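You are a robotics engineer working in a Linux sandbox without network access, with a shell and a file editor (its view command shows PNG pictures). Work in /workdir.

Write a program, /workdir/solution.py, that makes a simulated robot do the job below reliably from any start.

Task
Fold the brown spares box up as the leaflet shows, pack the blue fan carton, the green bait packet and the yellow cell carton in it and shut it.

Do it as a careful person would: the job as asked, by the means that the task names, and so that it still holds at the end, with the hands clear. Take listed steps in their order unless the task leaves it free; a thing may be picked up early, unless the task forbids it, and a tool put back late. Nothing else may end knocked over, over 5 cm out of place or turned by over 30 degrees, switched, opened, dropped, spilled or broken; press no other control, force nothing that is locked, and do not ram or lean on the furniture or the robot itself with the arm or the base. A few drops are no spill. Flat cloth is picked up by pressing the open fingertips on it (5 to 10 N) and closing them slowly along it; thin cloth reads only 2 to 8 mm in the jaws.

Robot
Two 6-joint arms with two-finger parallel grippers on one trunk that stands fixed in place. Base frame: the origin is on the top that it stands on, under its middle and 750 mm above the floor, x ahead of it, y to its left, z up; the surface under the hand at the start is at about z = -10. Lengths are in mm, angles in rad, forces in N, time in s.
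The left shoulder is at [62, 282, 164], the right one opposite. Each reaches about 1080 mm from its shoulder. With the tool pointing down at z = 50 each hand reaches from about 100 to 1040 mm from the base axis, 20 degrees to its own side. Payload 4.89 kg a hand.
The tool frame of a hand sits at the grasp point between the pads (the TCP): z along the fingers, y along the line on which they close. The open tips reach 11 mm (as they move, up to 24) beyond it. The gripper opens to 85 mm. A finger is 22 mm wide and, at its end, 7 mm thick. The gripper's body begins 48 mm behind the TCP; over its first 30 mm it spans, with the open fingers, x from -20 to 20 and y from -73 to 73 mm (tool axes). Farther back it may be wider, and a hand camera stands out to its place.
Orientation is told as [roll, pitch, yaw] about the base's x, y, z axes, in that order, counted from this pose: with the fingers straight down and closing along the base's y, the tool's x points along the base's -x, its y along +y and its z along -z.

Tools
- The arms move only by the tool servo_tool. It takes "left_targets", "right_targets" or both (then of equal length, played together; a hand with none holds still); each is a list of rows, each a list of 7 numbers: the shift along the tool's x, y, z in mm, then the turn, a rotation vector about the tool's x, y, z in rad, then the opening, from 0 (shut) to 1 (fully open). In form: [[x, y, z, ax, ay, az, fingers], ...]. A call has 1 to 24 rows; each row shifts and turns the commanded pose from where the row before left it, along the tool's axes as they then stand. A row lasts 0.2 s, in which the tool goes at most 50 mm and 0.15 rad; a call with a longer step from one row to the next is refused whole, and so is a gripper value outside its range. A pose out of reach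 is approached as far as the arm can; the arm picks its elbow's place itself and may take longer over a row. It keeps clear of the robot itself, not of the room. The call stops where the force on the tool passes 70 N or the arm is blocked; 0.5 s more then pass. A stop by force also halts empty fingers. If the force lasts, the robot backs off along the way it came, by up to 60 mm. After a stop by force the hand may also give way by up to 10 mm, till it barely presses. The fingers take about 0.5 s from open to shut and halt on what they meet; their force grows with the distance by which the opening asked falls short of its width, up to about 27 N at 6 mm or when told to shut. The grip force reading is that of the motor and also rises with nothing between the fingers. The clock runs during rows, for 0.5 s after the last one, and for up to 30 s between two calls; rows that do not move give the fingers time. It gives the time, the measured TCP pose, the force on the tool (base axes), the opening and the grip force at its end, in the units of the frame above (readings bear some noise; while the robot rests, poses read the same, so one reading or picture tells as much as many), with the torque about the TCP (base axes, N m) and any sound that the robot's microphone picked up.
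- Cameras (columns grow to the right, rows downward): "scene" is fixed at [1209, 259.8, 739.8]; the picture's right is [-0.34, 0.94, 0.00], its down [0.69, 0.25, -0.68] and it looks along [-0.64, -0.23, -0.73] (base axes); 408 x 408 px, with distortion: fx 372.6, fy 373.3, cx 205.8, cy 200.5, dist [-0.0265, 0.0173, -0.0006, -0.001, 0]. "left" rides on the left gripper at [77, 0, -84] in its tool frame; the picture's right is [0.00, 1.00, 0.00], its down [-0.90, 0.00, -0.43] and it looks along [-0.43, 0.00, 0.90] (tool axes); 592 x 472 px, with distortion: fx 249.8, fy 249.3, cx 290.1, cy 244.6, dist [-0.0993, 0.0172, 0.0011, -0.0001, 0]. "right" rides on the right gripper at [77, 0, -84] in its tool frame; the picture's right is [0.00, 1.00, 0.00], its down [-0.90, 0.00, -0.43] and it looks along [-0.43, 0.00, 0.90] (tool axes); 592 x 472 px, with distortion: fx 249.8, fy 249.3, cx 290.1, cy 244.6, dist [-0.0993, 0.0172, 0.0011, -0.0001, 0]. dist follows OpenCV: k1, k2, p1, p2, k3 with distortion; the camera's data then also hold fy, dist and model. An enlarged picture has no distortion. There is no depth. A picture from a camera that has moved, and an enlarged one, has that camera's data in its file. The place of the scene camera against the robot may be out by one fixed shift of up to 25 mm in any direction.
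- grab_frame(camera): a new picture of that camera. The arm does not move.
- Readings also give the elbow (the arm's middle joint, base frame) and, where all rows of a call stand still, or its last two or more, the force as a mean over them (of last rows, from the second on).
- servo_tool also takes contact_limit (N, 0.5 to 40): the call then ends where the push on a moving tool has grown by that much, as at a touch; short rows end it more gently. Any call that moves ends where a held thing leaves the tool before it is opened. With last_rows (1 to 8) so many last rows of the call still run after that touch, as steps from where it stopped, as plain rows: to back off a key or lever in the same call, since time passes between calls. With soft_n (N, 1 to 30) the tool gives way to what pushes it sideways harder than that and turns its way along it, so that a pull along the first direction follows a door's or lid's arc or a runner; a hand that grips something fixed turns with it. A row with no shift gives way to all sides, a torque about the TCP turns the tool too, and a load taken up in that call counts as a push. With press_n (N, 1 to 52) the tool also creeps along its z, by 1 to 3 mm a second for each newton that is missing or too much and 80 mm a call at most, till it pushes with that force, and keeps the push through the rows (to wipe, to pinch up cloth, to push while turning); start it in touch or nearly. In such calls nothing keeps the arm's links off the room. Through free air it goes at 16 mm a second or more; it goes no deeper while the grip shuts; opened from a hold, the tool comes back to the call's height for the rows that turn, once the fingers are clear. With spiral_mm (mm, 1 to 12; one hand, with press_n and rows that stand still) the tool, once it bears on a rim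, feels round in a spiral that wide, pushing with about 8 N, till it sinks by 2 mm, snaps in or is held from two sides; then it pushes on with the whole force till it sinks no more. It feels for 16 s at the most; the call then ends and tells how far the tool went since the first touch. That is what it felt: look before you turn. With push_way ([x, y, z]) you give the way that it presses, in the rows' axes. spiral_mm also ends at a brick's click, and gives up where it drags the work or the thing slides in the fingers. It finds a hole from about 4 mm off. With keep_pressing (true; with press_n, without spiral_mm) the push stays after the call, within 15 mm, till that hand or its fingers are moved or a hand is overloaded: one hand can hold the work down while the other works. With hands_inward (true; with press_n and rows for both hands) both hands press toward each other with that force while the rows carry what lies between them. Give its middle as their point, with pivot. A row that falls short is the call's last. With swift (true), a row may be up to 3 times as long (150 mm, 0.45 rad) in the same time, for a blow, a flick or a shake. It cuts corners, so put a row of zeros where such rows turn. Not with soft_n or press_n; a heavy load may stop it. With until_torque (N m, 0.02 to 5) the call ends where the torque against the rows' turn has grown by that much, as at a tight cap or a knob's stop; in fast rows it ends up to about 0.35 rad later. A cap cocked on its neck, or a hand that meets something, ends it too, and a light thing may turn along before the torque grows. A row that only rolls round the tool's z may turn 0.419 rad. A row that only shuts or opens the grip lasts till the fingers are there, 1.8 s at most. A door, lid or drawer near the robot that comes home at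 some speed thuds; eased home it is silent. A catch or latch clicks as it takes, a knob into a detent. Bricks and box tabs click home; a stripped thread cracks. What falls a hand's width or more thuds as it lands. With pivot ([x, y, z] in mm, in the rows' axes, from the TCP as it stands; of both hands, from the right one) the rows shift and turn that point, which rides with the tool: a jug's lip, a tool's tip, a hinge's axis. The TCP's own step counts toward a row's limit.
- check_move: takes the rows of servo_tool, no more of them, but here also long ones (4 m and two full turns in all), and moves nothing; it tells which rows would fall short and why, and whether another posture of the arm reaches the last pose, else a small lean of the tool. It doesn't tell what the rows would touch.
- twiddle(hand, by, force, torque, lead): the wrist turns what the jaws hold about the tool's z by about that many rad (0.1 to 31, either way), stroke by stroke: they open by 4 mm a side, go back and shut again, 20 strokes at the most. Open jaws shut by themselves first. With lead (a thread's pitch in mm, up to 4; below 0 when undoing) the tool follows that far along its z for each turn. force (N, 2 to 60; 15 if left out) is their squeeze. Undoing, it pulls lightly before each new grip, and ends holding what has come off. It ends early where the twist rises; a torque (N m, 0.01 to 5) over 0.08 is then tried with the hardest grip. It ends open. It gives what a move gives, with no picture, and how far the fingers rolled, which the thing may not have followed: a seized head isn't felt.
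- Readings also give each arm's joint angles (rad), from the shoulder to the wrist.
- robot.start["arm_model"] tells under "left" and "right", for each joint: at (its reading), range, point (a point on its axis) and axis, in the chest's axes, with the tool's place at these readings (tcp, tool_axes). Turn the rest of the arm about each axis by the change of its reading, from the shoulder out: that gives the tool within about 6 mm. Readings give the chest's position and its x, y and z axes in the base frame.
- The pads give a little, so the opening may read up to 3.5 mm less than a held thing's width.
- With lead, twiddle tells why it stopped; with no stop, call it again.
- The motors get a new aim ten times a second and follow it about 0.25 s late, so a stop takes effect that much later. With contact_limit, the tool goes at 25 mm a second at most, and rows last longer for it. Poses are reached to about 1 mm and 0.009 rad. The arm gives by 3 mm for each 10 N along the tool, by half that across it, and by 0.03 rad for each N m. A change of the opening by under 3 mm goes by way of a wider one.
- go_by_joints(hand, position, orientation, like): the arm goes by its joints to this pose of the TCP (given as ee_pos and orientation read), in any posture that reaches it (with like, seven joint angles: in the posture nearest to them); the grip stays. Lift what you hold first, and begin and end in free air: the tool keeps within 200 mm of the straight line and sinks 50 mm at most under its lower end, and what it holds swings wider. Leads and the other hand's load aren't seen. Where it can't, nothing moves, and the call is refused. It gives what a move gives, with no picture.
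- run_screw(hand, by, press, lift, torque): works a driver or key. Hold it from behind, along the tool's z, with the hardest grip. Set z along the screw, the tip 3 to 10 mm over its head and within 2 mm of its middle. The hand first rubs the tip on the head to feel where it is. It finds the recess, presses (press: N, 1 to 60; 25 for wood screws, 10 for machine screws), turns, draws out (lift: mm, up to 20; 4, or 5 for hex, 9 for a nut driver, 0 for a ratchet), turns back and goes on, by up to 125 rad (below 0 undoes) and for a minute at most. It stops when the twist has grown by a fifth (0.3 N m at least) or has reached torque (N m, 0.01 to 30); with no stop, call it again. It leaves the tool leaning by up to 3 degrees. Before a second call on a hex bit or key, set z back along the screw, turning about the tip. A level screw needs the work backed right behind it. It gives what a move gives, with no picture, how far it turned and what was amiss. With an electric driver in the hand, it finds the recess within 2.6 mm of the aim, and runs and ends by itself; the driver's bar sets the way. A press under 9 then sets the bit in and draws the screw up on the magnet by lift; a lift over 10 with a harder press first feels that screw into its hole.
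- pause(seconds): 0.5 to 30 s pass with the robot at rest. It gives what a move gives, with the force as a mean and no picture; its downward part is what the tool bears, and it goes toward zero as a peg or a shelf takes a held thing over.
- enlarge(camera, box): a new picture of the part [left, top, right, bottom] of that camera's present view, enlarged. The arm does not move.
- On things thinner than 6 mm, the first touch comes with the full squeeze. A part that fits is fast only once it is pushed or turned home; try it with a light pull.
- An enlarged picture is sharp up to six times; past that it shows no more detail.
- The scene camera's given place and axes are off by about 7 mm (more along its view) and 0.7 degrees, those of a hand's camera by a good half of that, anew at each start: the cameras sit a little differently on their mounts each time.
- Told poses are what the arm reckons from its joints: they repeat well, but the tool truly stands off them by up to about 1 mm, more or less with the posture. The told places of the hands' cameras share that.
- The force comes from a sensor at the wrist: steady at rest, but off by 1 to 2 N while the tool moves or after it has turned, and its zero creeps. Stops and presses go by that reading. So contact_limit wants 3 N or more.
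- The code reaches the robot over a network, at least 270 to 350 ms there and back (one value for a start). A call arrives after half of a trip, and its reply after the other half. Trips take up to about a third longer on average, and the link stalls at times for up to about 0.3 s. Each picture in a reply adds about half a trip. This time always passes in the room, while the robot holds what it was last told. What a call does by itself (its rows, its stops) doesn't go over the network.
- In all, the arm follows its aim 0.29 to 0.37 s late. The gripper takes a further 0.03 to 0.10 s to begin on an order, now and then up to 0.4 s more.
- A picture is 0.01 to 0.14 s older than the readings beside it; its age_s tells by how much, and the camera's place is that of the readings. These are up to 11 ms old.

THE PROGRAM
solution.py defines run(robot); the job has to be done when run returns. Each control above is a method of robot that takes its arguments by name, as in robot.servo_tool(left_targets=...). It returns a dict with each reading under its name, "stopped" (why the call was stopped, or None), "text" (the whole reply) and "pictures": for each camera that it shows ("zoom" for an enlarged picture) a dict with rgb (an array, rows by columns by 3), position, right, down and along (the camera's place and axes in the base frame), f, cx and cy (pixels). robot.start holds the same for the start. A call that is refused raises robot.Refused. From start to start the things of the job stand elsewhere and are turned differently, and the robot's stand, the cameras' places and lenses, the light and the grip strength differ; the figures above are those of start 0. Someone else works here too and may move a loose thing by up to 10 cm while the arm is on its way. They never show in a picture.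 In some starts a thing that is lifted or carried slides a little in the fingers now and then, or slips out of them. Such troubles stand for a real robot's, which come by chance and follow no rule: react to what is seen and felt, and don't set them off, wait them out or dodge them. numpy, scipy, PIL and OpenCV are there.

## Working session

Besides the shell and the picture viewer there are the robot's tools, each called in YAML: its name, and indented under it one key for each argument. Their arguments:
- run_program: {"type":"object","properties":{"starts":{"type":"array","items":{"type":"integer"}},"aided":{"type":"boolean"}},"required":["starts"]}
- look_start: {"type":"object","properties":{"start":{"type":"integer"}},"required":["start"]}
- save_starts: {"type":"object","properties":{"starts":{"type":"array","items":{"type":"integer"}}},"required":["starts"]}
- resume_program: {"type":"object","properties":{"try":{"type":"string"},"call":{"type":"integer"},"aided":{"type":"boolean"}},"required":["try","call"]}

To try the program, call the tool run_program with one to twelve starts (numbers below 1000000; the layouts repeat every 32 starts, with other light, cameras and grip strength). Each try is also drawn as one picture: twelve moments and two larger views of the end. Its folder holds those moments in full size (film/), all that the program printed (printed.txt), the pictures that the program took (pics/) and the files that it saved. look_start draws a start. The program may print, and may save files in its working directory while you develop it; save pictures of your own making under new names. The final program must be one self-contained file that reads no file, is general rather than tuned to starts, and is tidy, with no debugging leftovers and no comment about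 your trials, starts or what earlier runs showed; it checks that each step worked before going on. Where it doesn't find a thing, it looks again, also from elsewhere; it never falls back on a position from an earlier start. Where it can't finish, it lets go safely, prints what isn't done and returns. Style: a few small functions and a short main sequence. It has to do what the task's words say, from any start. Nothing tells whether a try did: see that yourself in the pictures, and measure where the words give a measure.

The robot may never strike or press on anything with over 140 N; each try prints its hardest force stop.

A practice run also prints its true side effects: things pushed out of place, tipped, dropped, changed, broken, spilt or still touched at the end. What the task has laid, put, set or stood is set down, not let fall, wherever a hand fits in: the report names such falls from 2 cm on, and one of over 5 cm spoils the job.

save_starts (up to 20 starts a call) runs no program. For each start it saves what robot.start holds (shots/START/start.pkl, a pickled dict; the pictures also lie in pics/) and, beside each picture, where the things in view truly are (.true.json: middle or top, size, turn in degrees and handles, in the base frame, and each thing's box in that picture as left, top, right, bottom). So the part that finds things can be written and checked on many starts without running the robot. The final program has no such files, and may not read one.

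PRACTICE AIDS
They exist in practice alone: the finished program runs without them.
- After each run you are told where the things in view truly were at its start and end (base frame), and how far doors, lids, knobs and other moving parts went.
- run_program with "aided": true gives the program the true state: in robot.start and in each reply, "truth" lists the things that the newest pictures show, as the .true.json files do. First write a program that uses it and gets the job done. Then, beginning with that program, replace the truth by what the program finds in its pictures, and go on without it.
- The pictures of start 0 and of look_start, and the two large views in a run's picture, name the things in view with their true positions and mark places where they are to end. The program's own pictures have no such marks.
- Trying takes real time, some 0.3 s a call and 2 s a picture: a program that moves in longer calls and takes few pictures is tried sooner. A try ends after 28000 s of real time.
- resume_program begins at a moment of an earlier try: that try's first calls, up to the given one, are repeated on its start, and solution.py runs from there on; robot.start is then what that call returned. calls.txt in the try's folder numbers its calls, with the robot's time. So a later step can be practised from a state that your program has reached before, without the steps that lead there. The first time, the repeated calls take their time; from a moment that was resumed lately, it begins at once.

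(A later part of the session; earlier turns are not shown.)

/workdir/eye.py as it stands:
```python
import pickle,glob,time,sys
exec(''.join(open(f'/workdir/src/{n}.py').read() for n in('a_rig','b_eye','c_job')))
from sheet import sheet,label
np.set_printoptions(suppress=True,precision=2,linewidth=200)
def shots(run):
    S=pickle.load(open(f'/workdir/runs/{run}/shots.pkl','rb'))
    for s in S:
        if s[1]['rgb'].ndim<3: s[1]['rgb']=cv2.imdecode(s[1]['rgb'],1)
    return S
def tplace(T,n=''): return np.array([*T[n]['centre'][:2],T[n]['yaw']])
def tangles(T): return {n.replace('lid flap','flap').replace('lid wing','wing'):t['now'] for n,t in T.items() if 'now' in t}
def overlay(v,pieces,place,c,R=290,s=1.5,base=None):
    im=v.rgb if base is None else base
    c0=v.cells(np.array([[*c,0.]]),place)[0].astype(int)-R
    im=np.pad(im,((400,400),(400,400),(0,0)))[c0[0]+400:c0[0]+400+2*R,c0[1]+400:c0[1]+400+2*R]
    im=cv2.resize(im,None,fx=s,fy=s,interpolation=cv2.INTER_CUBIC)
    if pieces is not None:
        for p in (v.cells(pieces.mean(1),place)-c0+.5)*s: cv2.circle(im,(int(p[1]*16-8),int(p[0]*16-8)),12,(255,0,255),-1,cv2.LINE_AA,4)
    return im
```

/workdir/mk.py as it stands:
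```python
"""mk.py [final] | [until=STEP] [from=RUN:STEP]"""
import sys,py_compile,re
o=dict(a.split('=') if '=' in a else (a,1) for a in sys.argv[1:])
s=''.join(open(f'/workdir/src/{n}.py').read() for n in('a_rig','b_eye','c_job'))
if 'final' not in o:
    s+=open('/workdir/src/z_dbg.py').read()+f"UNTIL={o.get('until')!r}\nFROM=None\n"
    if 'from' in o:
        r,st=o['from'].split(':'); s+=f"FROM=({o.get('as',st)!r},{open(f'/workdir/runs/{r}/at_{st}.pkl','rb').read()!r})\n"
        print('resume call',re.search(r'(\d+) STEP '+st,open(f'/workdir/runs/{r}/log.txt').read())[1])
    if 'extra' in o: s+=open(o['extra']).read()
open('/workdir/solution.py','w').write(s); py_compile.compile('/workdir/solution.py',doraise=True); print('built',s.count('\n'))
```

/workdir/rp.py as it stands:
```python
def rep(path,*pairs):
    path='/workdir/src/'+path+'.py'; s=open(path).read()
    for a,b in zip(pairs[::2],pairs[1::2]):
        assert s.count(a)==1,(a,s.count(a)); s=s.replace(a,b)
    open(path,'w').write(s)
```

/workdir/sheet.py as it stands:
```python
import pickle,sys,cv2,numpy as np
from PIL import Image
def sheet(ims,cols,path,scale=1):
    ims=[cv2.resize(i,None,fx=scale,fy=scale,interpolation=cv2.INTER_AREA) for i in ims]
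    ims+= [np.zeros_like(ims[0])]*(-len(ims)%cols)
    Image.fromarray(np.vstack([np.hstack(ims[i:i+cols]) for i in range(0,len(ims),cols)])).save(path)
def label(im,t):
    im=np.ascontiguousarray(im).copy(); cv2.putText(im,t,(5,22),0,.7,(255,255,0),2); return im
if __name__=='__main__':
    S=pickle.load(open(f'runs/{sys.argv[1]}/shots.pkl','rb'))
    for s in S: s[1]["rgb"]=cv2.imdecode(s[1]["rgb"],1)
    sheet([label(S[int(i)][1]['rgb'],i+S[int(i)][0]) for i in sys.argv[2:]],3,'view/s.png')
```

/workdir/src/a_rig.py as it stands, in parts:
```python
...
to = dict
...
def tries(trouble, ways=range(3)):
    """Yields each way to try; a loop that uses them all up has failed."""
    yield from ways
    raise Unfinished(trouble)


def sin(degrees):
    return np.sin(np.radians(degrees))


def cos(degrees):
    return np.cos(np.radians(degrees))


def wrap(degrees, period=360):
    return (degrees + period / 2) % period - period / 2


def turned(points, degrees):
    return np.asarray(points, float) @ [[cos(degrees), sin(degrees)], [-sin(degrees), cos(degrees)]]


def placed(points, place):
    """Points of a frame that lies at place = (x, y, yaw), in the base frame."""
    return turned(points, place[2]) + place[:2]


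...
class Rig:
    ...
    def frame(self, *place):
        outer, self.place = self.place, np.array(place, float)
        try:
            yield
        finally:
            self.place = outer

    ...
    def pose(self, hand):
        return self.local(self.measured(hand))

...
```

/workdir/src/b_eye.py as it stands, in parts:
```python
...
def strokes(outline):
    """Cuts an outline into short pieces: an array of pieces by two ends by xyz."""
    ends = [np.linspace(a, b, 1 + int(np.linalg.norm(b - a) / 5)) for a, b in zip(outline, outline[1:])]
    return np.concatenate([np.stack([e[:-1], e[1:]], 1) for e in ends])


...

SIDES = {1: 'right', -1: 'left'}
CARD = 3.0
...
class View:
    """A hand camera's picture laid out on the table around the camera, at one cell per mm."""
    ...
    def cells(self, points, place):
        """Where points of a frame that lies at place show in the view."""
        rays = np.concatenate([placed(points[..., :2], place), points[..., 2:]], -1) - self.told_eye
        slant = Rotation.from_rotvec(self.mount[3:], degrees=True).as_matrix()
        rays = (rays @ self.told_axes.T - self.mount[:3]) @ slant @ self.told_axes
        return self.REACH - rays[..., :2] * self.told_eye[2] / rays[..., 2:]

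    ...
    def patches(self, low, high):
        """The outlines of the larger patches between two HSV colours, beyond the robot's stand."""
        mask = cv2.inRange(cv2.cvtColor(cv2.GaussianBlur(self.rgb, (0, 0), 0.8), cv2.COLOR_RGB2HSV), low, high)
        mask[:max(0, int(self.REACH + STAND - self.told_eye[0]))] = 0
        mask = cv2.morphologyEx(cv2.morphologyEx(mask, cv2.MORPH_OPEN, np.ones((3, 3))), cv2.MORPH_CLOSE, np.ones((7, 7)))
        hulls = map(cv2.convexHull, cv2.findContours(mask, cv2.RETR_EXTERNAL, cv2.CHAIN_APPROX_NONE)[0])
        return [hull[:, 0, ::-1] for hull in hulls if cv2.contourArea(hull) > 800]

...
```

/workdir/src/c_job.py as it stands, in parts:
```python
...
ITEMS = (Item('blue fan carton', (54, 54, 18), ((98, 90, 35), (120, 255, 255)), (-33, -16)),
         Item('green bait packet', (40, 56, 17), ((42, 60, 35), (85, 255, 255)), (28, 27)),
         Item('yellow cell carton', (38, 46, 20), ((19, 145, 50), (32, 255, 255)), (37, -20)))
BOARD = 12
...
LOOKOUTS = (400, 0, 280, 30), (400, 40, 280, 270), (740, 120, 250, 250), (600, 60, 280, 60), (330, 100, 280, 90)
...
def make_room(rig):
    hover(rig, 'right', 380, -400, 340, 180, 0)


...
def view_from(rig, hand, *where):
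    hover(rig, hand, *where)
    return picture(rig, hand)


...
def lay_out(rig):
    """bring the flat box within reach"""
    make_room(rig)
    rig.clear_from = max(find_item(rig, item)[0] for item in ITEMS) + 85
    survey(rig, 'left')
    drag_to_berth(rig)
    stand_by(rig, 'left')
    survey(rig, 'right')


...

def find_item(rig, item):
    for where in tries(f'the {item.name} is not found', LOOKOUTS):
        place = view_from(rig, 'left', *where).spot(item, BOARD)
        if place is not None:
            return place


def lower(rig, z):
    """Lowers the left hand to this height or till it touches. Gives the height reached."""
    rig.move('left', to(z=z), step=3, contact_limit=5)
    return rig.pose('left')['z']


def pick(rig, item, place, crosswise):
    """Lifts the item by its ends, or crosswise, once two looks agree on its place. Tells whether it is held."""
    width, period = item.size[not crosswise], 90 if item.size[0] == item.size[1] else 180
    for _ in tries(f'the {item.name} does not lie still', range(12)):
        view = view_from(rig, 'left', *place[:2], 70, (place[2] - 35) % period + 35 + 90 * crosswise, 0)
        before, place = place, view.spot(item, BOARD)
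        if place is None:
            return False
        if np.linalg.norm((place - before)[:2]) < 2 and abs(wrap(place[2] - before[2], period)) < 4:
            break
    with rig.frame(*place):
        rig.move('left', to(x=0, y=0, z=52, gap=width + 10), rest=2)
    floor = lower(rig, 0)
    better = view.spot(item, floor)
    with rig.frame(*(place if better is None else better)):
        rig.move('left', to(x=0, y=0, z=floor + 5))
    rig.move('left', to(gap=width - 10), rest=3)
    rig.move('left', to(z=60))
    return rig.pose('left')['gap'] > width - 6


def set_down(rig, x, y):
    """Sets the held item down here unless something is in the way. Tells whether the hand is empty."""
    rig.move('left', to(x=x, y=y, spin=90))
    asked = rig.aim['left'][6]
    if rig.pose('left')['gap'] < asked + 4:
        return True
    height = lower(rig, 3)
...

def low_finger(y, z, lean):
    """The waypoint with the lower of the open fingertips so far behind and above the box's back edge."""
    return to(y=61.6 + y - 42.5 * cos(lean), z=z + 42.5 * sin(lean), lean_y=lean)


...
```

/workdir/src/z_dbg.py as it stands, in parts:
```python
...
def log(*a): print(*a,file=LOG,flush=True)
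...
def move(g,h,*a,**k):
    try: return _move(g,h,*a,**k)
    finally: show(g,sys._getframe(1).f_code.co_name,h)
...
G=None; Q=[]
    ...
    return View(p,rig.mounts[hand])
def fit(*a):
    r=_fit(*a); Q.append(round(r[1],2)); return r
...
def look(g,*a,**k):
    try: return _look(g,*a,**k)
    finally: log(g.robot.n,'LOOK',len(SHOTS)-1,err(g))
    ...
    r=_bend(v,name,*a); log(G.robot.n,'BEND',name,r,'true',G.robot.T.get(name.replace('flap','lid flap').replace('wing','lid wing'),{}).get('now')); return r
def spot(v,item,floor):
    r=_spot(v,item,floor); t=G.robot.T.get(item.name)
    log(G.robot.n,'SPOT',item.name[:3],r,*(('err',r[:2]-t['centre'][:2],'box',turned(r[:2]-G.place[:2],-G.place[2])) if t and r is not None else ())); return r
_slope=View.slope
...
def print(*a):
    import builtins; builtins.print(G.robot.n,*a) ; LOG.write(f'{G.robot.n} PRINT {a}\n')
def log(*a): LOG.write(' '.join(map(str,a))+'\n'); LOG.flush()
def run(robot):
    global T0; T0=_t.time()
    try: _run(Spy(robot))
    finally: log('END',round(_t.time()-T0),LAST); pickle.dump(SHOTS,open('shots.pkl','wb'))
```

```bash
cd /workdir
for r in 45 85; do sed -n '/CASE/,$p' runs/062_start$r/log.txt | grep 'CASE\|MENDED\|pack_items l\|set_down l\|lower l\|PRINT' | grep '=\|CASE\|MEND\|PRI' | cut -c1-100 | head -12; done; python - <<'E'
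from eye import *
ims=[]
for run in('062_start45','062_start85'):
    L=open(f'runs/{run}/log.txt').read(); ns=[int(n) for n in re.findall(r'(\d+) DROPPED',L)]; n=ns[-1] if '45' in run else ns[0]
    S=[s for s in shots(run) if s[1]['n']>n]
    ims.append(label(S[0][1]['rgb'][150:420,140:440],run))
sheet(ims,2,'view/s.png',1.5)
E
```

```text
298 CASE 1 -10 30
311 pack_items l(-10.8 30.1 61.8) g56 F1 gre=(733,163,53,-107,0)
312 pack_items l(-10.7 29.7 60.3) g71 F0 lbe=88 gre=(733,164,10,-113,29)
326 set_down l(26.8 27.1 60.8) g55 F1 gre=(769,153,64,-109,28)
327 lower l(27.0 27.2 7.0) g55 F1 rbe=91 gre=(769,153,10,-109,28)
328 set_down l(27.0 27.1 6.0) g60 F1 gre=(767,147,2,-110,0)
332 MENDED
332 CASE 0 -30 -70
341 lower l(-37.8 -11.7 7.8) g64 F1 blu=(692,130,2,-111,0) gre=(765,147,2,-110,0) yel=(759,100,3,-11
345 pack_items l(-30.4 -70.5 62.3) g53 F2 blu=(682,73,53,-110,0)
346 pack_items l(-30.3 -69.9 60.4) g70 F1 blu=(680,66,17,70,90)
364 PRINT ('Could not pack: the blue fan carton is not found.',)
311 CASE 2 -104 20
322 pack_items l(-104.8 20.1 60.7) g46 F1 yel=(640,185,52,69,0)
323 pack_items l(-104.6 19.6 60.0) g70 F1 yel=(623,190,13,72,90)
341 PRINT ('Could not pack: the yellow cell carton is not found.',)
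370 set_down l(37.0 -19.8 61.7) g46 F1 yel=(760,100,55,69,0)
371 lower l(37.1 -20.2 9.7) g46 F1 yel=(760,99,3,69,0)
376 CASE 2 -55 0
387 pack_items l(-55.1 -0.3 61.7) g46 F0 yel=(681,148,53,70,0)
388 pack_items l(-54.7 -0.4 60.3) g70 F0 yel=(681,148,21,69,0)
406 PRINT ('Could not pack: the blue fan carton is not found.',)
410 PRINT ('Not done: pack; shut the lid',)
```

View /workdir/view/s.png

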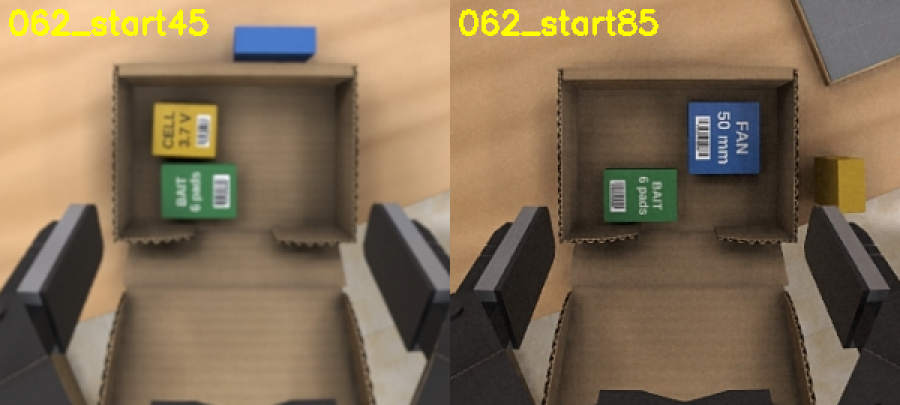

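```bash
cd /workdir && python - <<'E'
from rp import rep
s=open('src/b_eye.py').read()
a=s.index('    def spot('); b=s.index('def fit(')
s=s[:a]+'''    def cover(self, outline, size, floor, yaw):
        """The lie, near this yaw, in which a block of this size best covers the outline."""
        corners = np.array([(x, y, z) for x, y in SQUARE for z in (0, 1)]) * size + [0, 0, floor]
        ways = np.array([cos(np.arange(0, 360, 10)), sin(np.arange(0, 360, 10))])

        def misses(place):
            margins = (self.cells(corners, place) @ ways).max(0) - (outline @ ways).max(0)
            return margins - 0.7 * margins.mean()
        result = least_squares(misses, [*(outline.mean(0) - self.REACH + self.told_eye[:2]), yaw], max_nfev=15)
        return Lie(result.x, size, np.sqrt(np.mean(result.fun ** 2)))

    def spot(self, item, floor):
        """How the item, flat or on edge on a floor of this height, fits a patch of its colour; None if it does not."""
        a, b, c = item.size
        lies = [self.cover(outline, size, floor, yaw) for outline in self.patches(*item.colours)
                for size in ((a, b, c), (c, b, a), (c, a, b)) for yaw in range(0, 180, 30)]
        return min((lie for lie in lies if lie.miss < 3), key=lambda lie: lie.miss + 0.5 * (lie.size != item.size), default=None)


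'''+s[b:]
open('src/b_eye.py','w').write(s)
rep('b_eye',"SIDES = {","Lie = namedtuple('Lie', 'place size miss')\nSQUARE = np.array([(-1, -1), (1, -1), (1, 1), (-1, 1), (-1, -1)]) / 2\nSIDES = {")
s=open('src/c_job.py').read()
a=s.index('def find_item('); b=s.index('def low_finger(')
s=s[:a]+'''def find_item(rig, item):
    for where in tries(f'the {item.name} is not found', LOOKOUTS):
        lie = view_from(rig, 'left', *where).spot(item, BOARD)
        if lie:
            return lie


def rim(place, size):
    return placed(strokes(SQUARE * size[:2]).mean(1), place)


def freest(lie, obstacles):
    """The lie told so that the fingers close along its y: on the ends, unless the sides have more room."""
    def room(choice):
        fingers = placed(SQUARE * (22, choice.size[1] + 16), choice.place)
        return min(np.linalg.norm(fingers[:, None] - obstacles, axis=2).min(), 12)
    a, b, c = lie.size
    return max(lie, Lie(lie.place + [0, 0, 90], (b, a, c), lie.miss), key=room)


def lower(rig, z):
    """Lowers the left hand to this height or till it touches. Gives the height reached."""
    rig.move('left', to(z=z), step=3, contact_limit=5)
    return rig.pose('left')['z']


def holding(rig):
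    return rig.pose('left')['gap'] > rig.aim['left'][6] + 4


def pick(rig, item, lie, obstacles):
    """Lines the hand up over the item, wherever it is seen, and lifts it. Gives its size as gripped, or None."""
    for _ in tries(f'the hand does not get over the {item.name}', range(12)):
        grip = freest(lie, obstacles)
        view = view_from(rig, 'left', *grip.place[:2], 70, (grip.place[2] - 35) % 180 + 35, 0)
        lie = view.spot(item, BOARD)
        if not lie:
            return None
        off = lie.place - grip.place
        if np.hypot(*off[:2]) < 2 and abs(wrap(off[2], 90)) < 4:
            break
    with rig.frame(*lie.place):
        rig.move('left', to(x=0, y=0, z=52, gap=grip.size[1] + 10), rest=2)
    floor = lower(rig, 0)
    with rig.frame(*(view.spot(item, floor) or lie).place):
        rig.move('left', to(x=0, y=0, z=floor + 5))
    rig.move('left', to(gap=grip.size[1] - 10), rest=3)
    rig.move('left', to(z=60))
    return grip.size


def set_down(rig, highest):
    """Lowers the held item and lets it go, unless it comes to rest too high up."""
    height = lower(rig, 3)
    if height < highest:
        rig.move('left', to(z=height + 0.5, gap=rig.pose('left')['gap'] + 4.5), rest=4)
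    rig.move('left', to(z=60), step=15)


def carry(rig, item, size):
    """Takes the held item in over the front wall. What cannot go to its spot as gripped is laid flat before the box."""
    before_box = to(x=item.spot[0], y=-130, spin=90)
    if size == item.size:
        rig.move('left', before_box, to(y=item.spot[1]))
        if holding(rig):
            set_down(rig, 19)
    if holding(rig):
        # Leaning toward its thin side makes a thing that stood on edge settle flat.
        lean_x, lean_y = (35 * (side == item.size[2]) for side in (size[1], size[0]))
        rig.move('left', to(before_box, spin=270), to(lean_x=-lean_x, lean_y=lean_y))
        set_down(rig, 45)


def next_item(rig, lies):
    """The first item not yet flat on its spot; one that fell in or by the box goes first, for it may cover another."""
    ranks = {}
    for item, lie in lies.items():
        at = turned((lie.place - rig.place)[:2], -rig.place[2]) if lie else np.full(2, np.inf)
        if abs(at - item.spot).max() > 6.5 or lie.size != item.size:
            ranks[item] = lie.miss if abs(at).max() < 120 else np.inf
    return min(ranks, key=ranks.get, default=None)


def pack_items(rig):
    """pack the three things"""
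    make_room(rig)
    for _ in tries('they do not all lie in the box', range(12)):
        view = look(rig, y=-70)
        lies = {item: view.spot(item, CARD) for item in ITEMS}
        item = next_item(rig, lies)
        if not item:
            return
        lie = lies.pop(item) or find_item(rig, item)
        obstacles = [rim(rig.place, (163, 117)), *[rim(other.place, other.size) for other in lies.values() if other]]
        size = pick(rig, item, lie, np.concatenate(obstacles))
        if size and holding(rig):
            carry(rig, item, size)


'''+s[b:]
open('src/c_job.py','w').write(s)
rep('c_job',"find_item(rig, item)[0] for","find_item(rig, item).place[0] for")
s=open('src/z_dbg.py').read()
a=s.index("    log(G.robot.n,'SPOT'"); b=s.index('_slope=')
s=s[:a]+"""    log(G.robot.n,'SPOT',item.name[:3],*((r.place,r.size,round(r.miss,1),'box',turned(r.place[:2]-G.place[:2],-G.place[2])) if r else (None,)),*(('err',r.place[:2]-t['centre'][:2]) if t and r else ())); return r
"""+s[b:]
open('src/z_dbg.py','w').write(s)
E
cat > t14.py <<'E'
"""offline: spot() against truth"""
from eye import *
def one(run):
    out=[]; L=open(f'runs/{run}/log.txt').read(); ns={int(n) for n in re.findall(r'(\d+) SPOT',L)}; n=0
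    for tag,p,T,t in shots(run):
        if p['n'] not in ns: continue
        v=View(p,p['mount'])
        for it in ITEMS:
            if f"\n{p['n']} SPOT {it.name[:3]}" not in L: continue
            r=v.spot(it,CARD if tag=='view_box' else BOARD); tr=T[it.name]; n+=1
            if not r: continue
            e=np.hypot(*(r.place[:2]-tr['centre'][:2])); ye=abs(wrap(r.place[2]-tr['yaw'],90 if it.size[0]==54 else 180))
            if r.size!=it.size or tr['tilt']>10 or e>25 or (tag=='pick' and ye>8): out.append(f"{p['n']}{tag[:4]}:{it.name[0]}{r.size[2]} m{r.miss:.1f} e{e:.0f} t{tr['tilt']}")
    return f'{run[-2:]} ({n}) '+'; '.join(out[:7])
from multiprocessing import Pool
print(*Pool(2).map(one,[d[5:] for a in sys.argv[1:] for d in sorted(glob.glob(f'runs/{a}*'))]),sep='\n')
E
python mk.py; time OMP_NUM_THREADS=1 python t14.py 061 062
```

```text
built 989
32 (24) 
33 (24) 
34 (24) 
36 (24) 
37 (24) 
38 (26) 
40 (24) 
41 (24) 
42 (24) 
46 (24) 
47 (27) 266find:g40 m3.0 e11 t0
48 (24) 
16 (51) 318view:b54 m2.6 e7 t0
40 (40) 
45 (50) 317view:g17 m0.9 e1 t29; 320pick:g17 m1.3 e3 t29; 351view:b54 m2.2 e1 t90; 354find:b54 m2.0 e8 t90; 357find:b54 m2.1 e8 t90; 359find:b54 m1.6 e2 t90; 362find:b54 m1.7 e2 t90
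64 (40) 
85 (54) 328view:y46 m2.4 e2 t90; 331find:y46 m1.7 e9 t90; 339find:y46 m1.9 e3 t90; 341find:y46 m1.2 e9 t90; 348view:y46 m2.1 e2 t90; 350pick:y20 m1.8 e4 t90; 352pick:y46 m1.5 e7 t90
real	0m39.152s
user	1m9.617s
sys	0m1.908s
```

```bash
cd /workdir && cat x.py && wc -l src/*.py && cat src/c_job.py
```

```text
_pack=pack_items; _lay=lay_out
SETS={-84:[(0,-112,0),(1,-33,-16),(2,-81,10),(1,-70,30)],
      29:[(1,-5,-10),(0,-20,-94),(0,-66,-10),(2,0,-58)],
      -122:[(2,-104,20),(2,-55,0),(0,-90,0),(1,0,-48)],
      -81:[(1,-10,30),(0,-30,-70),(2,-75,-58),(1,-60,60)],
      124:[(2,0,-5),(0,-76,20),(1,-88,-20),(0,-40,-52)]}
def lay_out(rig):
    """lay out"""
    global SET; y=rig.robot.T['']['yaw']; SET=SETS[min(SETS,key=lambda k:abs(k-y))]; _lay(rig)
def pack_items(rig):
    """pack"""
    _pack(rig)
    while SET:
        k,x,y=SET.pop(0); item=ITEMS[k]; log(rig.robot.n,'CASE',k,x,y)
        pick(rig,item,look(rig,y=-70).spot(item,CARD),False)
        rig.move('left',to(x=x,y=y,spin=90)); rig.move('left',to(gap=70),rest=4); rig.move('left',to(z=80))
        log(rig.robot.n,'DROPPED'); _pack(rig); log(rig.robot.n,'MENDED')
  153 src/a_rig.py
  206 src/b_eye.py
  549 src/c_job.py
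   79 src/z_dbg.py
  987 total


Item = namedtuple('Item', 'name size colours spot')
ITEMS = (Item('blue fan carton', (54, 54, 18), ((98, 90, 35), (120, 255, 255)), (-33, -16)),
         Item('green bait packet', (40, 56, 17), ((42, 60, 35), (85, 255, 255)), (28, 27)),
         Item('yellow cell carton', (38, 46, 20), ((19, 145, 50), (32, 255, 255)), (37, -20)))
BOARD = 12
WORK_YAW = -20
HOME = np.array([730, 130, WORK_YAW])
BLANK_CORNERS = np.concatenate([flat[:, :2] for _, flat in PANELS.values()])
STANDBY = {'left': (560, 400, 250), 'right': (480, -100, 340)}
LOOKOUTS = (400, 0, 280, 30), (400, 40, 280, 270), (740, 120, 250, 250), (600, 60, 280, 60), (330, 100, 280, 90)
UPRIGHT = to(lean_x=0, lean_y=0)
BACK_WALL_REST = 46


def hover(rig, hand, x, y, z, azimuth, tilt=25):
    """Brings the open hand over a point of the table; at a tilt of 25 its camera looks straight down."""
    lean_x, lean_y = turned((-tilt, 0), azimuth)
    out, height = rig.aim[hand][0], max(rig.aim[hand][2], 70)
    rise = max(z - height, 0)
    with rig.frame(0, 0, 0):
        # The hand draws back as it rises, for the arm reaches less far up there.
        rig.move(hand, to(z=height), to(x=min(out, max(out - 0.6 * rise, 560)), z=height + rise),
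                 to(x=x, y=y, spin=azimuth, lean_x=lean_x, lean_y=lean_y, gap=85), to(z=z))


def stand_by(rig, hand):
    """Takes the hand to a place from which its way to the box is clear of the leaflet."""
    hover(rig, hand, *STANDBY[hand], 180, 0)


def make_room(rig):
    hover(rig, 'right', 380, -400, 340, 180, 0)


def picture(rig, hand):
    return View(rig.robot.grab_frame(camera=hand)['pictures'][hand], rig.mounts[hand])


def view_from(rig, hand, *where):
    hover(rig, hand, *where)
    return picture(rig, hand)


def survey(rig, hand):
    """Views the flat blank from three sides, which tells both where it lies and how the camera sits on the hand."""
    mount, flat = rig.mounts[hand], visible_pieces(PANELS, {}, np.array([0, 0, 300]))

    def model(values):
        mount[:] = values[3:]
        return [(view, flat, values[:3]) for view in views]
    for x, y in tries('the flat box is not found', ((720, 30), (740, 0), (670, 60))):
        mount[:] = 0
        views = [view_from(rig, hand, x, y, *pose) for pose in ((270, 60, 25), (150, 180, 0), (180, 290, 25))]
        guess = np.r_[views[0].search(flat, np.array([x, y, 0]), 180, 180), mount]
        values, match = fit(model, guess, [20, 20, 5, 4, 4, 8, 0.6, 0.6, 0.6], (14, 10, 6, 4, 3, 3))
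        if match > 0.15:
            rig.place = values[:3]
            return


def view_box(rig, hand, x, y, z):
    """A view straight down on this point of the box, as far as the arm reaches."""
    azimuth = WORK_YAW + (270 if hand == 'left' else 90)
    x, y = placed((x, y), rig.place) - turned((85, 0), azimuth)
    return view_from(rig, hand, min(x, 755), y, z, azimuth)


def look(rig, hand='left', y=0, shapes=({},)):
    """Finds the box anew, wherever it has been pushed and whichever of these shapes it has. Gives the view."""
    for x, z in tries('the box is not found again', ((0, 180), (-50, 220), (-20, 160))):
        view, fits = view_box(rig, hand, x, y, z), []
        for angles in ({**rig.angles, **shape} for shape in shapes):
            pieces = view.steady_pieces(angles, rig.place)
            fits += [(*view.locate(pieces, guess), angles) for guess in (rig.place, view.search(pieces, rig.place, 120, 24))]
        place, match, angles = max(fits, key=lambda found: found[1])
        if match > 0.15:
            rig.place, rig.angles = place, angles
            return view


def crease(rig, name, least, fold, hand='left', y=0):
    """Folds a panel of the held box till it is seen to stay bent by at least so many degrees."""
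    attempts = tries(f'the {name} does not stay folded')
    while rig.angles.get(name, 0) < least:
        next(attempts)
        rig.angles[name] = least - 1
        fold()
        view = view_box(rig, hand, 0, y, 180)
        if name != 'flap':
            rig.place = view.locate(view.steady_pieces(rig.angles, rig.place), rig.place)[0]
        rig.angles[name] = min(view.bend(name, rig.angles, rig.place), least + 11)


def press(rig, hand, depth):
    """Bears on the card under the shut fingers; the arm yields outward, so the aim is drawn in."""
    pose = rig.local(rig.aim[hand])
    out = turned(rig.aim[hand][:2] - ARM_FOOT[hand], -rig.place[2])
    x, y = (pose['x'], pose['y']) - 0.2 * depth * out / np.linalg.norm(out)
    touch = CARD + 11 * sin(np.hypot(pose['lean_x'], pose['lean_y']))
    rig.move(hand, to(z=touch + 8))
    rig.move(hand, to(z=touch), to(x=x, y=y, z=touch - depth), step=4, rest=1)


def hold(rig, hand, x, y, azimuth, lean, twist=0, z=110):
    """Pins the card to the table, with the wrist leaning out of the other hand's way."""
    rig.move(hand, to(x=x, y=y, z=z, spin=azimuth + twist, lean_x=lean * cos(azimuth), lean_y=lean * sin(azimuth), gap=0))
    press(rig, hand, 24)


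def front_grip(tipped):
    """The pinch on the front wall while the box is tipped back by so many degrees."""
    y, z = turned((-119.9, 17.5), -tipped) + (61.6, 1.5)
    return to(x=0, y=y, z=z, spin=180, lean_x=0, lean_y=tipped)


def drawn_back(grip):
    return to(grip, y=grip['y'] + 92 * sin(grip['lean_y']), z=grip['z'] + 92 * cos(grip['lean_y']), gap=45)


def pinch(rig, hand, grip):
    rig.move(hand, drawn_back(grip), grip)
    rig.move(hand, to(gap=24), to(gap=13), to(gap=0), rest=3)
    if not 1.5 < rig.pose(hand)['gap'] < 13:
        raise Unfinished('the wall is not between the fingers')


def let_go(rig, hand):
    rig.move(hand, to(gap=13), to(gap=24), to(gap=40), rest=3)
    rig.move(hand, drawn_back(rig.local(rig.aim[hand])))


def slide(rig, hand, grip, *places):
    """Slides the box through these places by the wall that the hand has pinched."""
    for place in places:
        rig.place = np.array(place, float)
        rig.move(hand, grip, step=15)


def outward(yaw):
    """The azimuth of that side of the blank which is turned away from the right arm."""
    return (yaw - WORK_YAW) % 180 + WORK_YAW


def berth(rig, yaw):
    """Where the blank, at this yaw, is in reach of both hands and clear of the things and the leaflet."""
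    farthest = np.interp(outward(yaw), (-20, 10, 45), (765, 785, 840))
    x = np.clip(rig.clear_from - turned(BLANK_CORNERS, yaw)[:, 0].min(), HOME[0], farthest)
    return np.array([x, 65 + 69 * abs(cos(yaw)), yaw])


def drag_to_berth(rig):
    for _ in tries('the flat box does not slide', range(6)):
        goal = berth(rig, rig.place[2])
        x, y = 1.15 * (goal - rig.place)[:2]
        if np.hypot(x, y) < 15:
            return
        with rig.subframe(0, 20, -rig.place[2]):
            rig.move('left', to(x=0, y=0, z=80, spin=0, lean_x=-10, lean_y=0, gap=0))
            press(rig, 'left', 8)
            rig.move('left', to(x=0.6 * max(x, 0), y=0.3 * y), to(x=x, y=y), step=10, rest=1)
        rig.place = goal
        look(rig)


def lift_edge(rig, hand, length, spin, bite=5.5, rise=1, top=45):
    """In a frame with y on the crease and x along the panel: pushes on the free edge and swings it up.

    Gives the x at which the finger's side would be over the crease, as felt at the edge.
    """
    rig.move(hand, to(x=length + 20, y=0, z=75, spin=spin, lean_x=-5, lean_y=0, gap=0), to(z=8, lean_x=-2))
    rig.move(hand, to(z=-2), to(UPRIGHT, x=length + 7.5, z=-4), step=3, rest=1)
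    felt, reach = rig.pose(hand)['x'] - length, length - bite
    rig.move(hand, *[to(x=felt + reach * cos(a), z=rise * reach * sin(a) - 1) for a in np.arange(-170 / length, top, 150 / length)])
    return felt


def fold_over(rig, hinge, length, bite, way, seconds):
    """Lifts a panel by its edge and holds it bent past the angle at which it is to rest."""
    with rig.subframe(*hinge):
        felt = lift_edge(rig, 'left', length, 180 * (abs(wrap(rig.place[2] - 110)) > 90), bite)
        rig.move('left', *[to(x=felt + x, z=z) for x, z in way], step=5, rest=1)
        rig.wait(seconds)
        rig.move('left', to(x=felt + max(way[-1][0], -10), z=length - 5), to(x=felt + 10, z=length), to(x=felt + 30, z=80), step=8)


def fold_side(rig, s, y):
    way = (22, 36), (0, 36), (-14, 35), (-27, 29), (-35, 17)
    for end in ('front', 'back'):
        rig.angles.setdefault(f'{SIDES[s]} {end} ear', -25)
    crease(rig, f'{SIDES[s]} side', 78, lambda: fold_over(rig, (81.5 * s, y, 90 - 90 * s), 45, 5.5, way, 8))


def turn_ear(rig, hand, s, end, angle, lean):
    """Sweeps the ear at this side and end of the box inward by the angle."""
    def beside(a):
        off = 1.5 + 11 * abs(sin(a)) + 9 * abs(cos(a))
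        return to(x=s * (82 - 36 * sin(a) + off * cos(a)), y=end * (58.3 + 36 * cos(a) + off * sin(a)))
    rig.move(hand, to(x=124 * s, y=48 * end, z=70, spin=90 * end, lean_x=lean[0] * s, lean_y=lean[1], gap=0), to(z=7 + abs(lean[1]) / 5))
    rig.move(hand, *map(beside, np.linspace(-20, angle, 9)), step=8)
    rig.wait(4)
    rig.move(hand, *map(beside, np.linspace(angle, 50, 5)), to(z=70), step=15)


def lay_out(rig):
    """bring the flat box within reach"""
    make_room(rig)
    rig.clear_from = max(find_item(rig, item).place[0] for item in ITEMS) + 85
    survey(rig, 'left')
    drag_to_berth(rig)
    stand_by(rig, 'left')
    survey(rig, 'right')


def fold_first_side(rig):
    """fold up the first side"""
    hover(rig, 'right', 600, -40, 200, 230, 0)
    out = outward(rig.place[2])
    s, azimuth = round(cos(out - rig.place[2])), (250 if out < 40 else max(215, out + 100)) - rig.place[2]
    hold(rig, 'right', 42 * cos(azimuth), 42 * sin(azimuth), azimuth, 25)
    look(rig)
    fold_side(rig, s, -10 * sin(azimuth))


def turn_blank(rig):
    """turn the box by that side"""
    make_room(rig)
    s = max(SIDES, key=lambda s: rig.angles.get(f'{SIDES[s]} side', 0))
    for _ in tries('the box does not follow the hand'):
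        look(rig)
        turn = wrap(rig.place[2] - WORK_YAW)
        if abs(turn) < 5 and np.linalg.norm((berth(rig, WORK_YAW) - rig.place)[:2]) < 12:
            return
        grip = to(UPRIGHT, x=81.5 * s, y=0, z=14, spin=90 if abs(wrap(WORK_YAW + turn / 2 - 75)) < 90 else 270)
        pinch(rig, 'left', grip)
        slide(rig, 'left', grip, *[berth(rig, WORK_YAW + a) for a in np.linspace(turn, 0, 7)])
        let_go(rig, 'left')


def fold_second_side(rig):
    """fold up the second side and turn in the back ears"""
    stand_by(rig, 'right')
    hold(rig, 'right', 0, -42, 270, 25)
    look(rig)
    for s in SIDES:
        fold_side(rig, s, 10)
    for s, side in SIDES.items():
        crease(rig, f'{side} back ear', 48, lambda: turn_ear(rig, 'left', s, 1, 110, (0, 22)))


def roll_front_over(rig):
    """A first lift sets the crease of the wall's top; then the finger gets under the edge and rolls the wall over the ears."""
    way = (90, 2), (85, 14), (78, 26), (68, 34), (57, 39), (45, 42), (30, 53), (15, 59), (0, 62), (-15, 61), (-26, 57), (-31, 50), (-31, 43)
    with rig.subframe(0, -61.6, -90):
        felt = lift_edge(rig, 'right', 93.4, 0, rise=0.88, top=40)
        rig.move('right', to(x=felt + 88, z=28), to(x=felt + 98, z=13), to(z=2), step=6)
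        rig.move('right', *[to(x=felt + x, z=z) for x, z in way], step=4, rest=2)


def jaws(outer, inner, z, lean=0):
    """The waypoint with the fingertips at these two y, the inner one at this height."""
    gap = (inner - outer) / cos(lean)
    return to(y=(outer + inner) / 2, z=z - gap / 2 * sin(lean), lean_y=-lean, gap=gap)


def squeeze_front(rig):
    """Straddles the wall and squeezes the inner wall against it, rising so that the tabs do not jam on the floor."""
    for waypoint in (to(spin=180), jaws(-56, -38, 43), jaws(-84, -37, 43), jaws(-84, -37, 43, 14), jaws(-63, -30, 43, 16),
                     jaws(-63, -30, 34, 10), jaws(-63, -31, 26, 4), jaws(-63, -36, 20)):
        rig.move('right', waypoint, step=3)
    for _ in tries('the inner wall does not close', range(5)):
        rig.move('right', jaws(-63, -41, 15), jaws(-63, -45, 16), jaws(-63, -49, 17), to(y=-58.3, z=18, gap=0), to(z=22), step=1.5, rest=5)
        if 5 < rig.pose('right')['gap'] < 11.5:
            return
        rig.move('right', to(gap=24), to(gap=30), rest=3)


def lock_front(rig):
    """Strokes the squeezed wall down with an eased grip, so that the tabs click into their slots, then presses on its top."""
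    rig.move('right', to(z=18, gap=6.5), rest=2)
    rig.move('right', to(y=-62.7, z=-2), step=2, rest=2)
    rig.move('right', to(y=-59, z=8, gap=14), to(gap=24), to(y=-58.3, gap=30), rest=3)
    rig.move('right', to(z=60), to(z=58, gap=0), step=15, rest=3)
    rig.move('right', to(z=48), to(y=-60.7, z=36), step=3, rest=15)
    rig.move('right', to(y=-58.3, z=50), to(z=70), step=6)
    if not rig.clicks:
        raise Unfinished('the tabs of the front wall do not click home')


def fold_front(rig):
    """turn in the front ears and lock the front wall over them"""
    rig.move('right', to(z=max(110, rig.aim['right'][2])), to(UPRIGHT, x=0, y=-120, z=130, spin=270))
    hold(rig, 'left', 0, 32, 90, 30)
    look(rig, 'right')
    for s, side in SIDES.items():
        crease(rig, f'{side} front ear', 70, lambda: turn_ear(rig, 'right', s, -1, 140, (-12, -4)), 'right')
    rig.angles['front wall'], rig.clicks = 45, 0
    roll_front_over(rig)
    squeeze_front(rig)
    lock_front(rig)
    rig.angles.update(dict.fromkeys(('left side', 'right side', 'front wall', 'wall top', 'inner wall'), 90))
    rig.move('left', to(z=110), to(y=130))


def swing_lid_up(rig):
    """Gets a finger under the lid, which reaches over the table's edge, and swings it up with the back wall."""
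    def corner(x, z):
        return to(x=x + 5.5, z=z - 9.5)
    with rig.subframe(0, 61.6, 90):
        rig.move('left', to(corner(215, 70), y=0, spin=0, lean_x=60, lean_y=0, gap=0), corner(212, -15), corner(190, -48), corner(143, -48))
        idle = rig.force('left')
        for a in (0, 15, 30, 45, 60, 75, 90, 100):
            rig.move('left', corner(143 * cos(a), 143 * sin(a)), step=10)
            if np.linalg.norm(rig.force('left') - idle) > 12:
                raise Unfinished('the back wall is stuck')
        rig.wait(8)
        rig.move('left', *[corner(143 * cos(a), 143 * sin(a)) for a in (80, 60, 40)], corner(200, 80), to(z=200), step=15)


def raise_back_wall(rig):
    """set the back ears square and raise the back wall behind them"""
    look(rig, 'right')
    pinch(rig, 'right', front_grip(0))
    slide(rig, 'right', front_grip(0), HOME)
    look(rig)
    for s, side in SIDES.items():
        crease(rig, f'{side} back ear', 84, lambda: turn_ear(rig, 'left', s, 1, 158, (0, 22)))
    rig.angles['back wall'] = BACK_WALL_REST
    swing_lid_up(rig)
    let_go(rig, 'right')
    if look(rig, 'right', 40).slope('back wall', ['left wing', 'right wing', 'flap'], rig.angles, rig.place) < 38:
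        raise Unfinished('the back wall does not stay up')


def rocked_place(angle):
    return HOME - [0, 110 * angle / BACK_WALL_REST, 0]


def rock(rig, goal):
    """Tips the box about its back edge to this angle, sliding it so that the lid comes down on the table."""
    stand_by(rig, 'right')
    for _ in tries('the box does not stay as it is put'):
        look(rig, y=70, shapes=[{'base': angle, 'back wall': BACK_WALL_REST - angle} for angle in (0, BACK_WALL_REST)])
        start = rig.angles['base']
        if start == goal and np.linalg.norm(rig.place - rocked_place(goal)) < 12:
            return
        pinch(rig, 'left', front_grip(start))
        for angle in np.linspace(start, goal, 7)[1:]:
            slide(rig, 'left', front_grip(angle), rocked_place(angle))
        let_go(rig, 'left')


def tip_back(rig):
    """tip the box back onto its lid"""
    rock(rig, BACK_WALL_REST)


def fold_lid_edges(rig):
    """fold the lid's wings and flap"""
    look(rig, y=110)
    hold(rig, 'right', 0, 135, 270, 28, twist=-90, z=150)
    way = (18, 29), (0, 29), (-12, 28), (-24, 22), (-32, 14), (-36, 12)
    for s, side in SIDES.items():
        crease(rig, f'{side} wing', 84, lambda: fold_over(rig, (77 * s, 185, 90 - 90 * s), 37, 6.5, way, 8), y=175)
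    # The flap is bent less: its spring against the front wall is what keeps the lid shut.
    crease(rig, 'flap', 44, lambda: fold_over(rig, (0, 219.8, 90), 36.2, 6.5, ((18, 27), (0, 27), (-6, 27)), 0.5), y=290)
    rig.move('right', to(z=150))


def stand_up(rig):
    """stand the box up again"""
    rock(rig, 0)


def find_item(rig, item):
    for where in tries(f'the {item.name} is not found', LOOKOUTS):
        lie = view_from(rig, 'left', *where).spot(item, BOARD)
        if lie:
            return lie


def rim(place, size):
    return placed(strokes(SQUARE * size[:2]).mean(1), place)


def freest(lie, obstacles):
    """The lie told so that the fingers close along its y: on the ends, unless the sides have more room."""
    def room(choice):
        fingers = placed(SQUARE * (22, choice.size[1] + 16), choice.place)
        return min(np.linalg.norm(fingers[:, None] - obstacles, axis=2).min(), 12)
    a, b, c = lie.size
    return max(lie, Lie(lie.place + [0, 0, 90], (b, a, c), lie.miss), key=room)


def lower(rig, z):
    """Lowers the left hand to this height or till it touches. Gives the height reached."""
    rig.move('left', to(z=z), step=3, contact_limit=5)
    return rig.pose('left')['z']


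def holding(rig):
    return rig.pose('left')['gap'] > rig.aim['left'][6] + 4


def pick(rig, item, lie, obstacles):
    """Lines the hand up over the item, wherever it is seen, and lifts it. Gives its size as gripped, or None."""
    for _ in tries(f'the hand does not get over the {item.name}', range(12)):
        grip = freest(lie, obstacles)
        view = view_from(rig, 'left', *grip.place[:2], 70, (grip.place[2] - 35) % 180 + 35, 0)
        lie = view.spot(item, BOARD)
        if not lie:
            return None
        off = lie.place - grip.place
        if np.hypot(*off[:2]) < 2 and abs(wrap(off[2], 90)) < 4:
            break
    with rig.frame(*lie.place):
        rig.move('left', to(x=0, y=0, z=52, gap=grip.size[1] + 10), rest=2)
    floor = lower(rig, 0)
    with rig.frame(*(view.spot(item, floor) or lie).place):
        rig.move('left', to(x=0, y=0, z=floor + 5))
    rig.move('left', to(gap=grip.size[1] - 10), rest=3)
    rig.move('left', to(z=60))
    return grip.size


def set_down(rig, highest):
    """Lowers the held item and lets it go, unless it comes to rest too high up."""
    height = lower(rig, 3)
    if height < highest:
        rig.move('left', to(z=height + 0.5, gap=rig.pose('left')['gap'] + 4.5), rest=4)
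    rig.move('left', to(z=60), step=15)


def carry(rig, item, size):
    """Takes the held item in over the front wall. What cannot go to its spot as gripped is laid flat before the box."""
    before_box = to(x=item.spot[0], y=-130, spin=90)
    if size == item.size:
        rig.move('left', before_box, to(y=item.spot[1]))
        if holding(rig):
            set_down(rig, 19)
    if holding(rig):
        # Leaning toward its thin side makes a thing that stood on edge settle flat.
        lean_x, lean_y = (35 * (side == item.size[2]) for side in (size[1], size[0]))
        rig.move('left', to(before_box, spin=270), to(lean_x=-lean_x, lean_y=lean_y))
        set_down(rig, 45)


def next_item(rig, lies):
    """The first item not yet flat on its spot; one that fell in or by the box goes first, for it may cover another."""
    ranks = {}
    for item, lie in lies.items():
        at = turned((lie.place - rig.place)[:2], -rig.place[2]) if lie else np.full(2, np.inf)
        if abs(at - item.spot).max() > 6.5 or lie.size != item.size:
            ranks[item] = lie.miss if abs(at).max() < 120 else np.inf
    return min(ranks, key=ranks.get, default=None)


def pack_items(rig):
    """pack the three things"""
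    make_room(rig)
    for _ in tries('they do not all lie in the box', range(12)):
        view = look(rig, y=-70)
        lies = {item: view.spot(item, CARD) for item in ITEMS}
        item = next_item(rig, lies)
        if not item:
            return
        lie = lies.pop(item) or find_item(rig, item)
        obstacles = [rim(rig.place, (163, 117)), *[rim(other.place, other.size) for other in lies.values() if other]]
        size = pick(rig, item, lie, np.concatenate(obstacles))
        if size and holding(rig):
            carry(rig, item, size)


def low_finger(y, z, lean):
    """The waypoint with the lower of the open fingertips so far behind and above the box's back edge."""
    return to(y=61.6 + y - 42.5 * cos(lean), z=z + 42.5 * sin(lean), lean_y=lean)


def high_finger(y, z):
    return low_finger(y + 85 * cos(55), z - 85 * sin(55), 55)


def bend_lid_over(rig):
    """The left hand's open jaws bear on the lid and the back wall while the right hand steadies the front wall."""
    rig.move('left', to(high_finger(190, 220), x=0, spin=180, lean_x=0, gap=85), high_finger(190, 90))
    stand_by(rig, 'right')
    rig.move('right', to(x=0, y=-65, z=110, spin=270, lean_x=0, lean_y=-27, gap=0), to(z=53))
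    rig.move('right', to(z=45), to(y=-67, z=36), step=4, rest=1)
    rig.move('left', high_finger(105, 85), high_finger(65, 110), high_finger(25, 120), high_finger(-15, 118),
             low_finger(-1, 36, 55), low_finger(0, 28, 50), low_finger(1, 24, 46), step=6)
    rig.wait(8)
    rig.move('right', to(z=50), step=4)


def tuck_flap_in(rig):
    """The right hand guides the flap behind the front wall as the left lowers the lid, then presses the lid flush."""
    rig.move('right', to(y=-100, z=60), to(y=-95, z=80, lean_y=-5))
    rig.move('right', to(y=-79, z=79), to(y=-73, z=68), to(y=-67, z=57), to(y=-62, z=50), to(z=43), step=3)
    for z, lean in ((18, 40), (16, 35), (16, 31), (16, 29)):
        rig.move('left', low_finger(1, z, lean), step=4)
    rig.move('right', to(z=50), to(y=-66, z=60), to(z=82), to(y=-55.5), to(z=42), step=4)
    rig.wait(8)
    rig.move('left', low_finger(10, 22, 25), step=3)
    rig.move('left', low_finger(60, 70, 45), to(z=180), step=10)
    rig.move('right', to(z=56), step=4)
    rig.wait(10)


def shut_lid(rig):
    """shut the lid"""
    bend_lid_over(rig)
    tuck_flap_in(rig)
    rig.angles.update({'back wall': 90, 'lid': 89, 'flap': 89})
    above, aside = look(rig, 'right', -40), view_box(rig, 'right', -170, -40, 180)
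    if any(above.spot(item, CARD) is not None for item in ITEMS) or aside.slope('lid', ['lid'], rig.angles, rig.place) < 83:
        raise Unfinished('the lid does not stay shut')


def withdraw(rig):
    """Lets go of whatever the hands press or pinch and takes them up and away."""
    for hand in ARM_FOOT:
        with suppress(Unfinished):
            pose = rig.pose(hand)
            if 1.5 < pose['gap'] < 70:
                rig.move(hand, to(z=pose['z'] + 1, gap=pose['gap'] + 15), rest=4)
            rig.move(hand, to(z=max(pose['z'], 170)), step=15)
        with suppress(Unfinished):
            stand_by(rig, hand)


def attempt(rig, step):
    for _ in range(2):
        try:
            step(rig)
            return True
        except (Unfinished, rig.robot.Refused) as trouble:
            print(f'Could not {step.__doc__}: {trouble}.')
            withdraw(rig)
    return False


def run(robot):
    rig = Rig(robot)
    steps = [lay_out, fold_first_side, turn_blank, fold_second_side, fold_front, raise_back_wall,
             tip_back, fold_lid_edges, stand_up, pack_items, shut_lid]
    while steps and attempt(rig, steps[0]):
        steps.pop(0)
    print('Not done: ' + '; '.join(step.__doc__ for step in steps) if steps else 'The box is folded, packed and shut.')
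```

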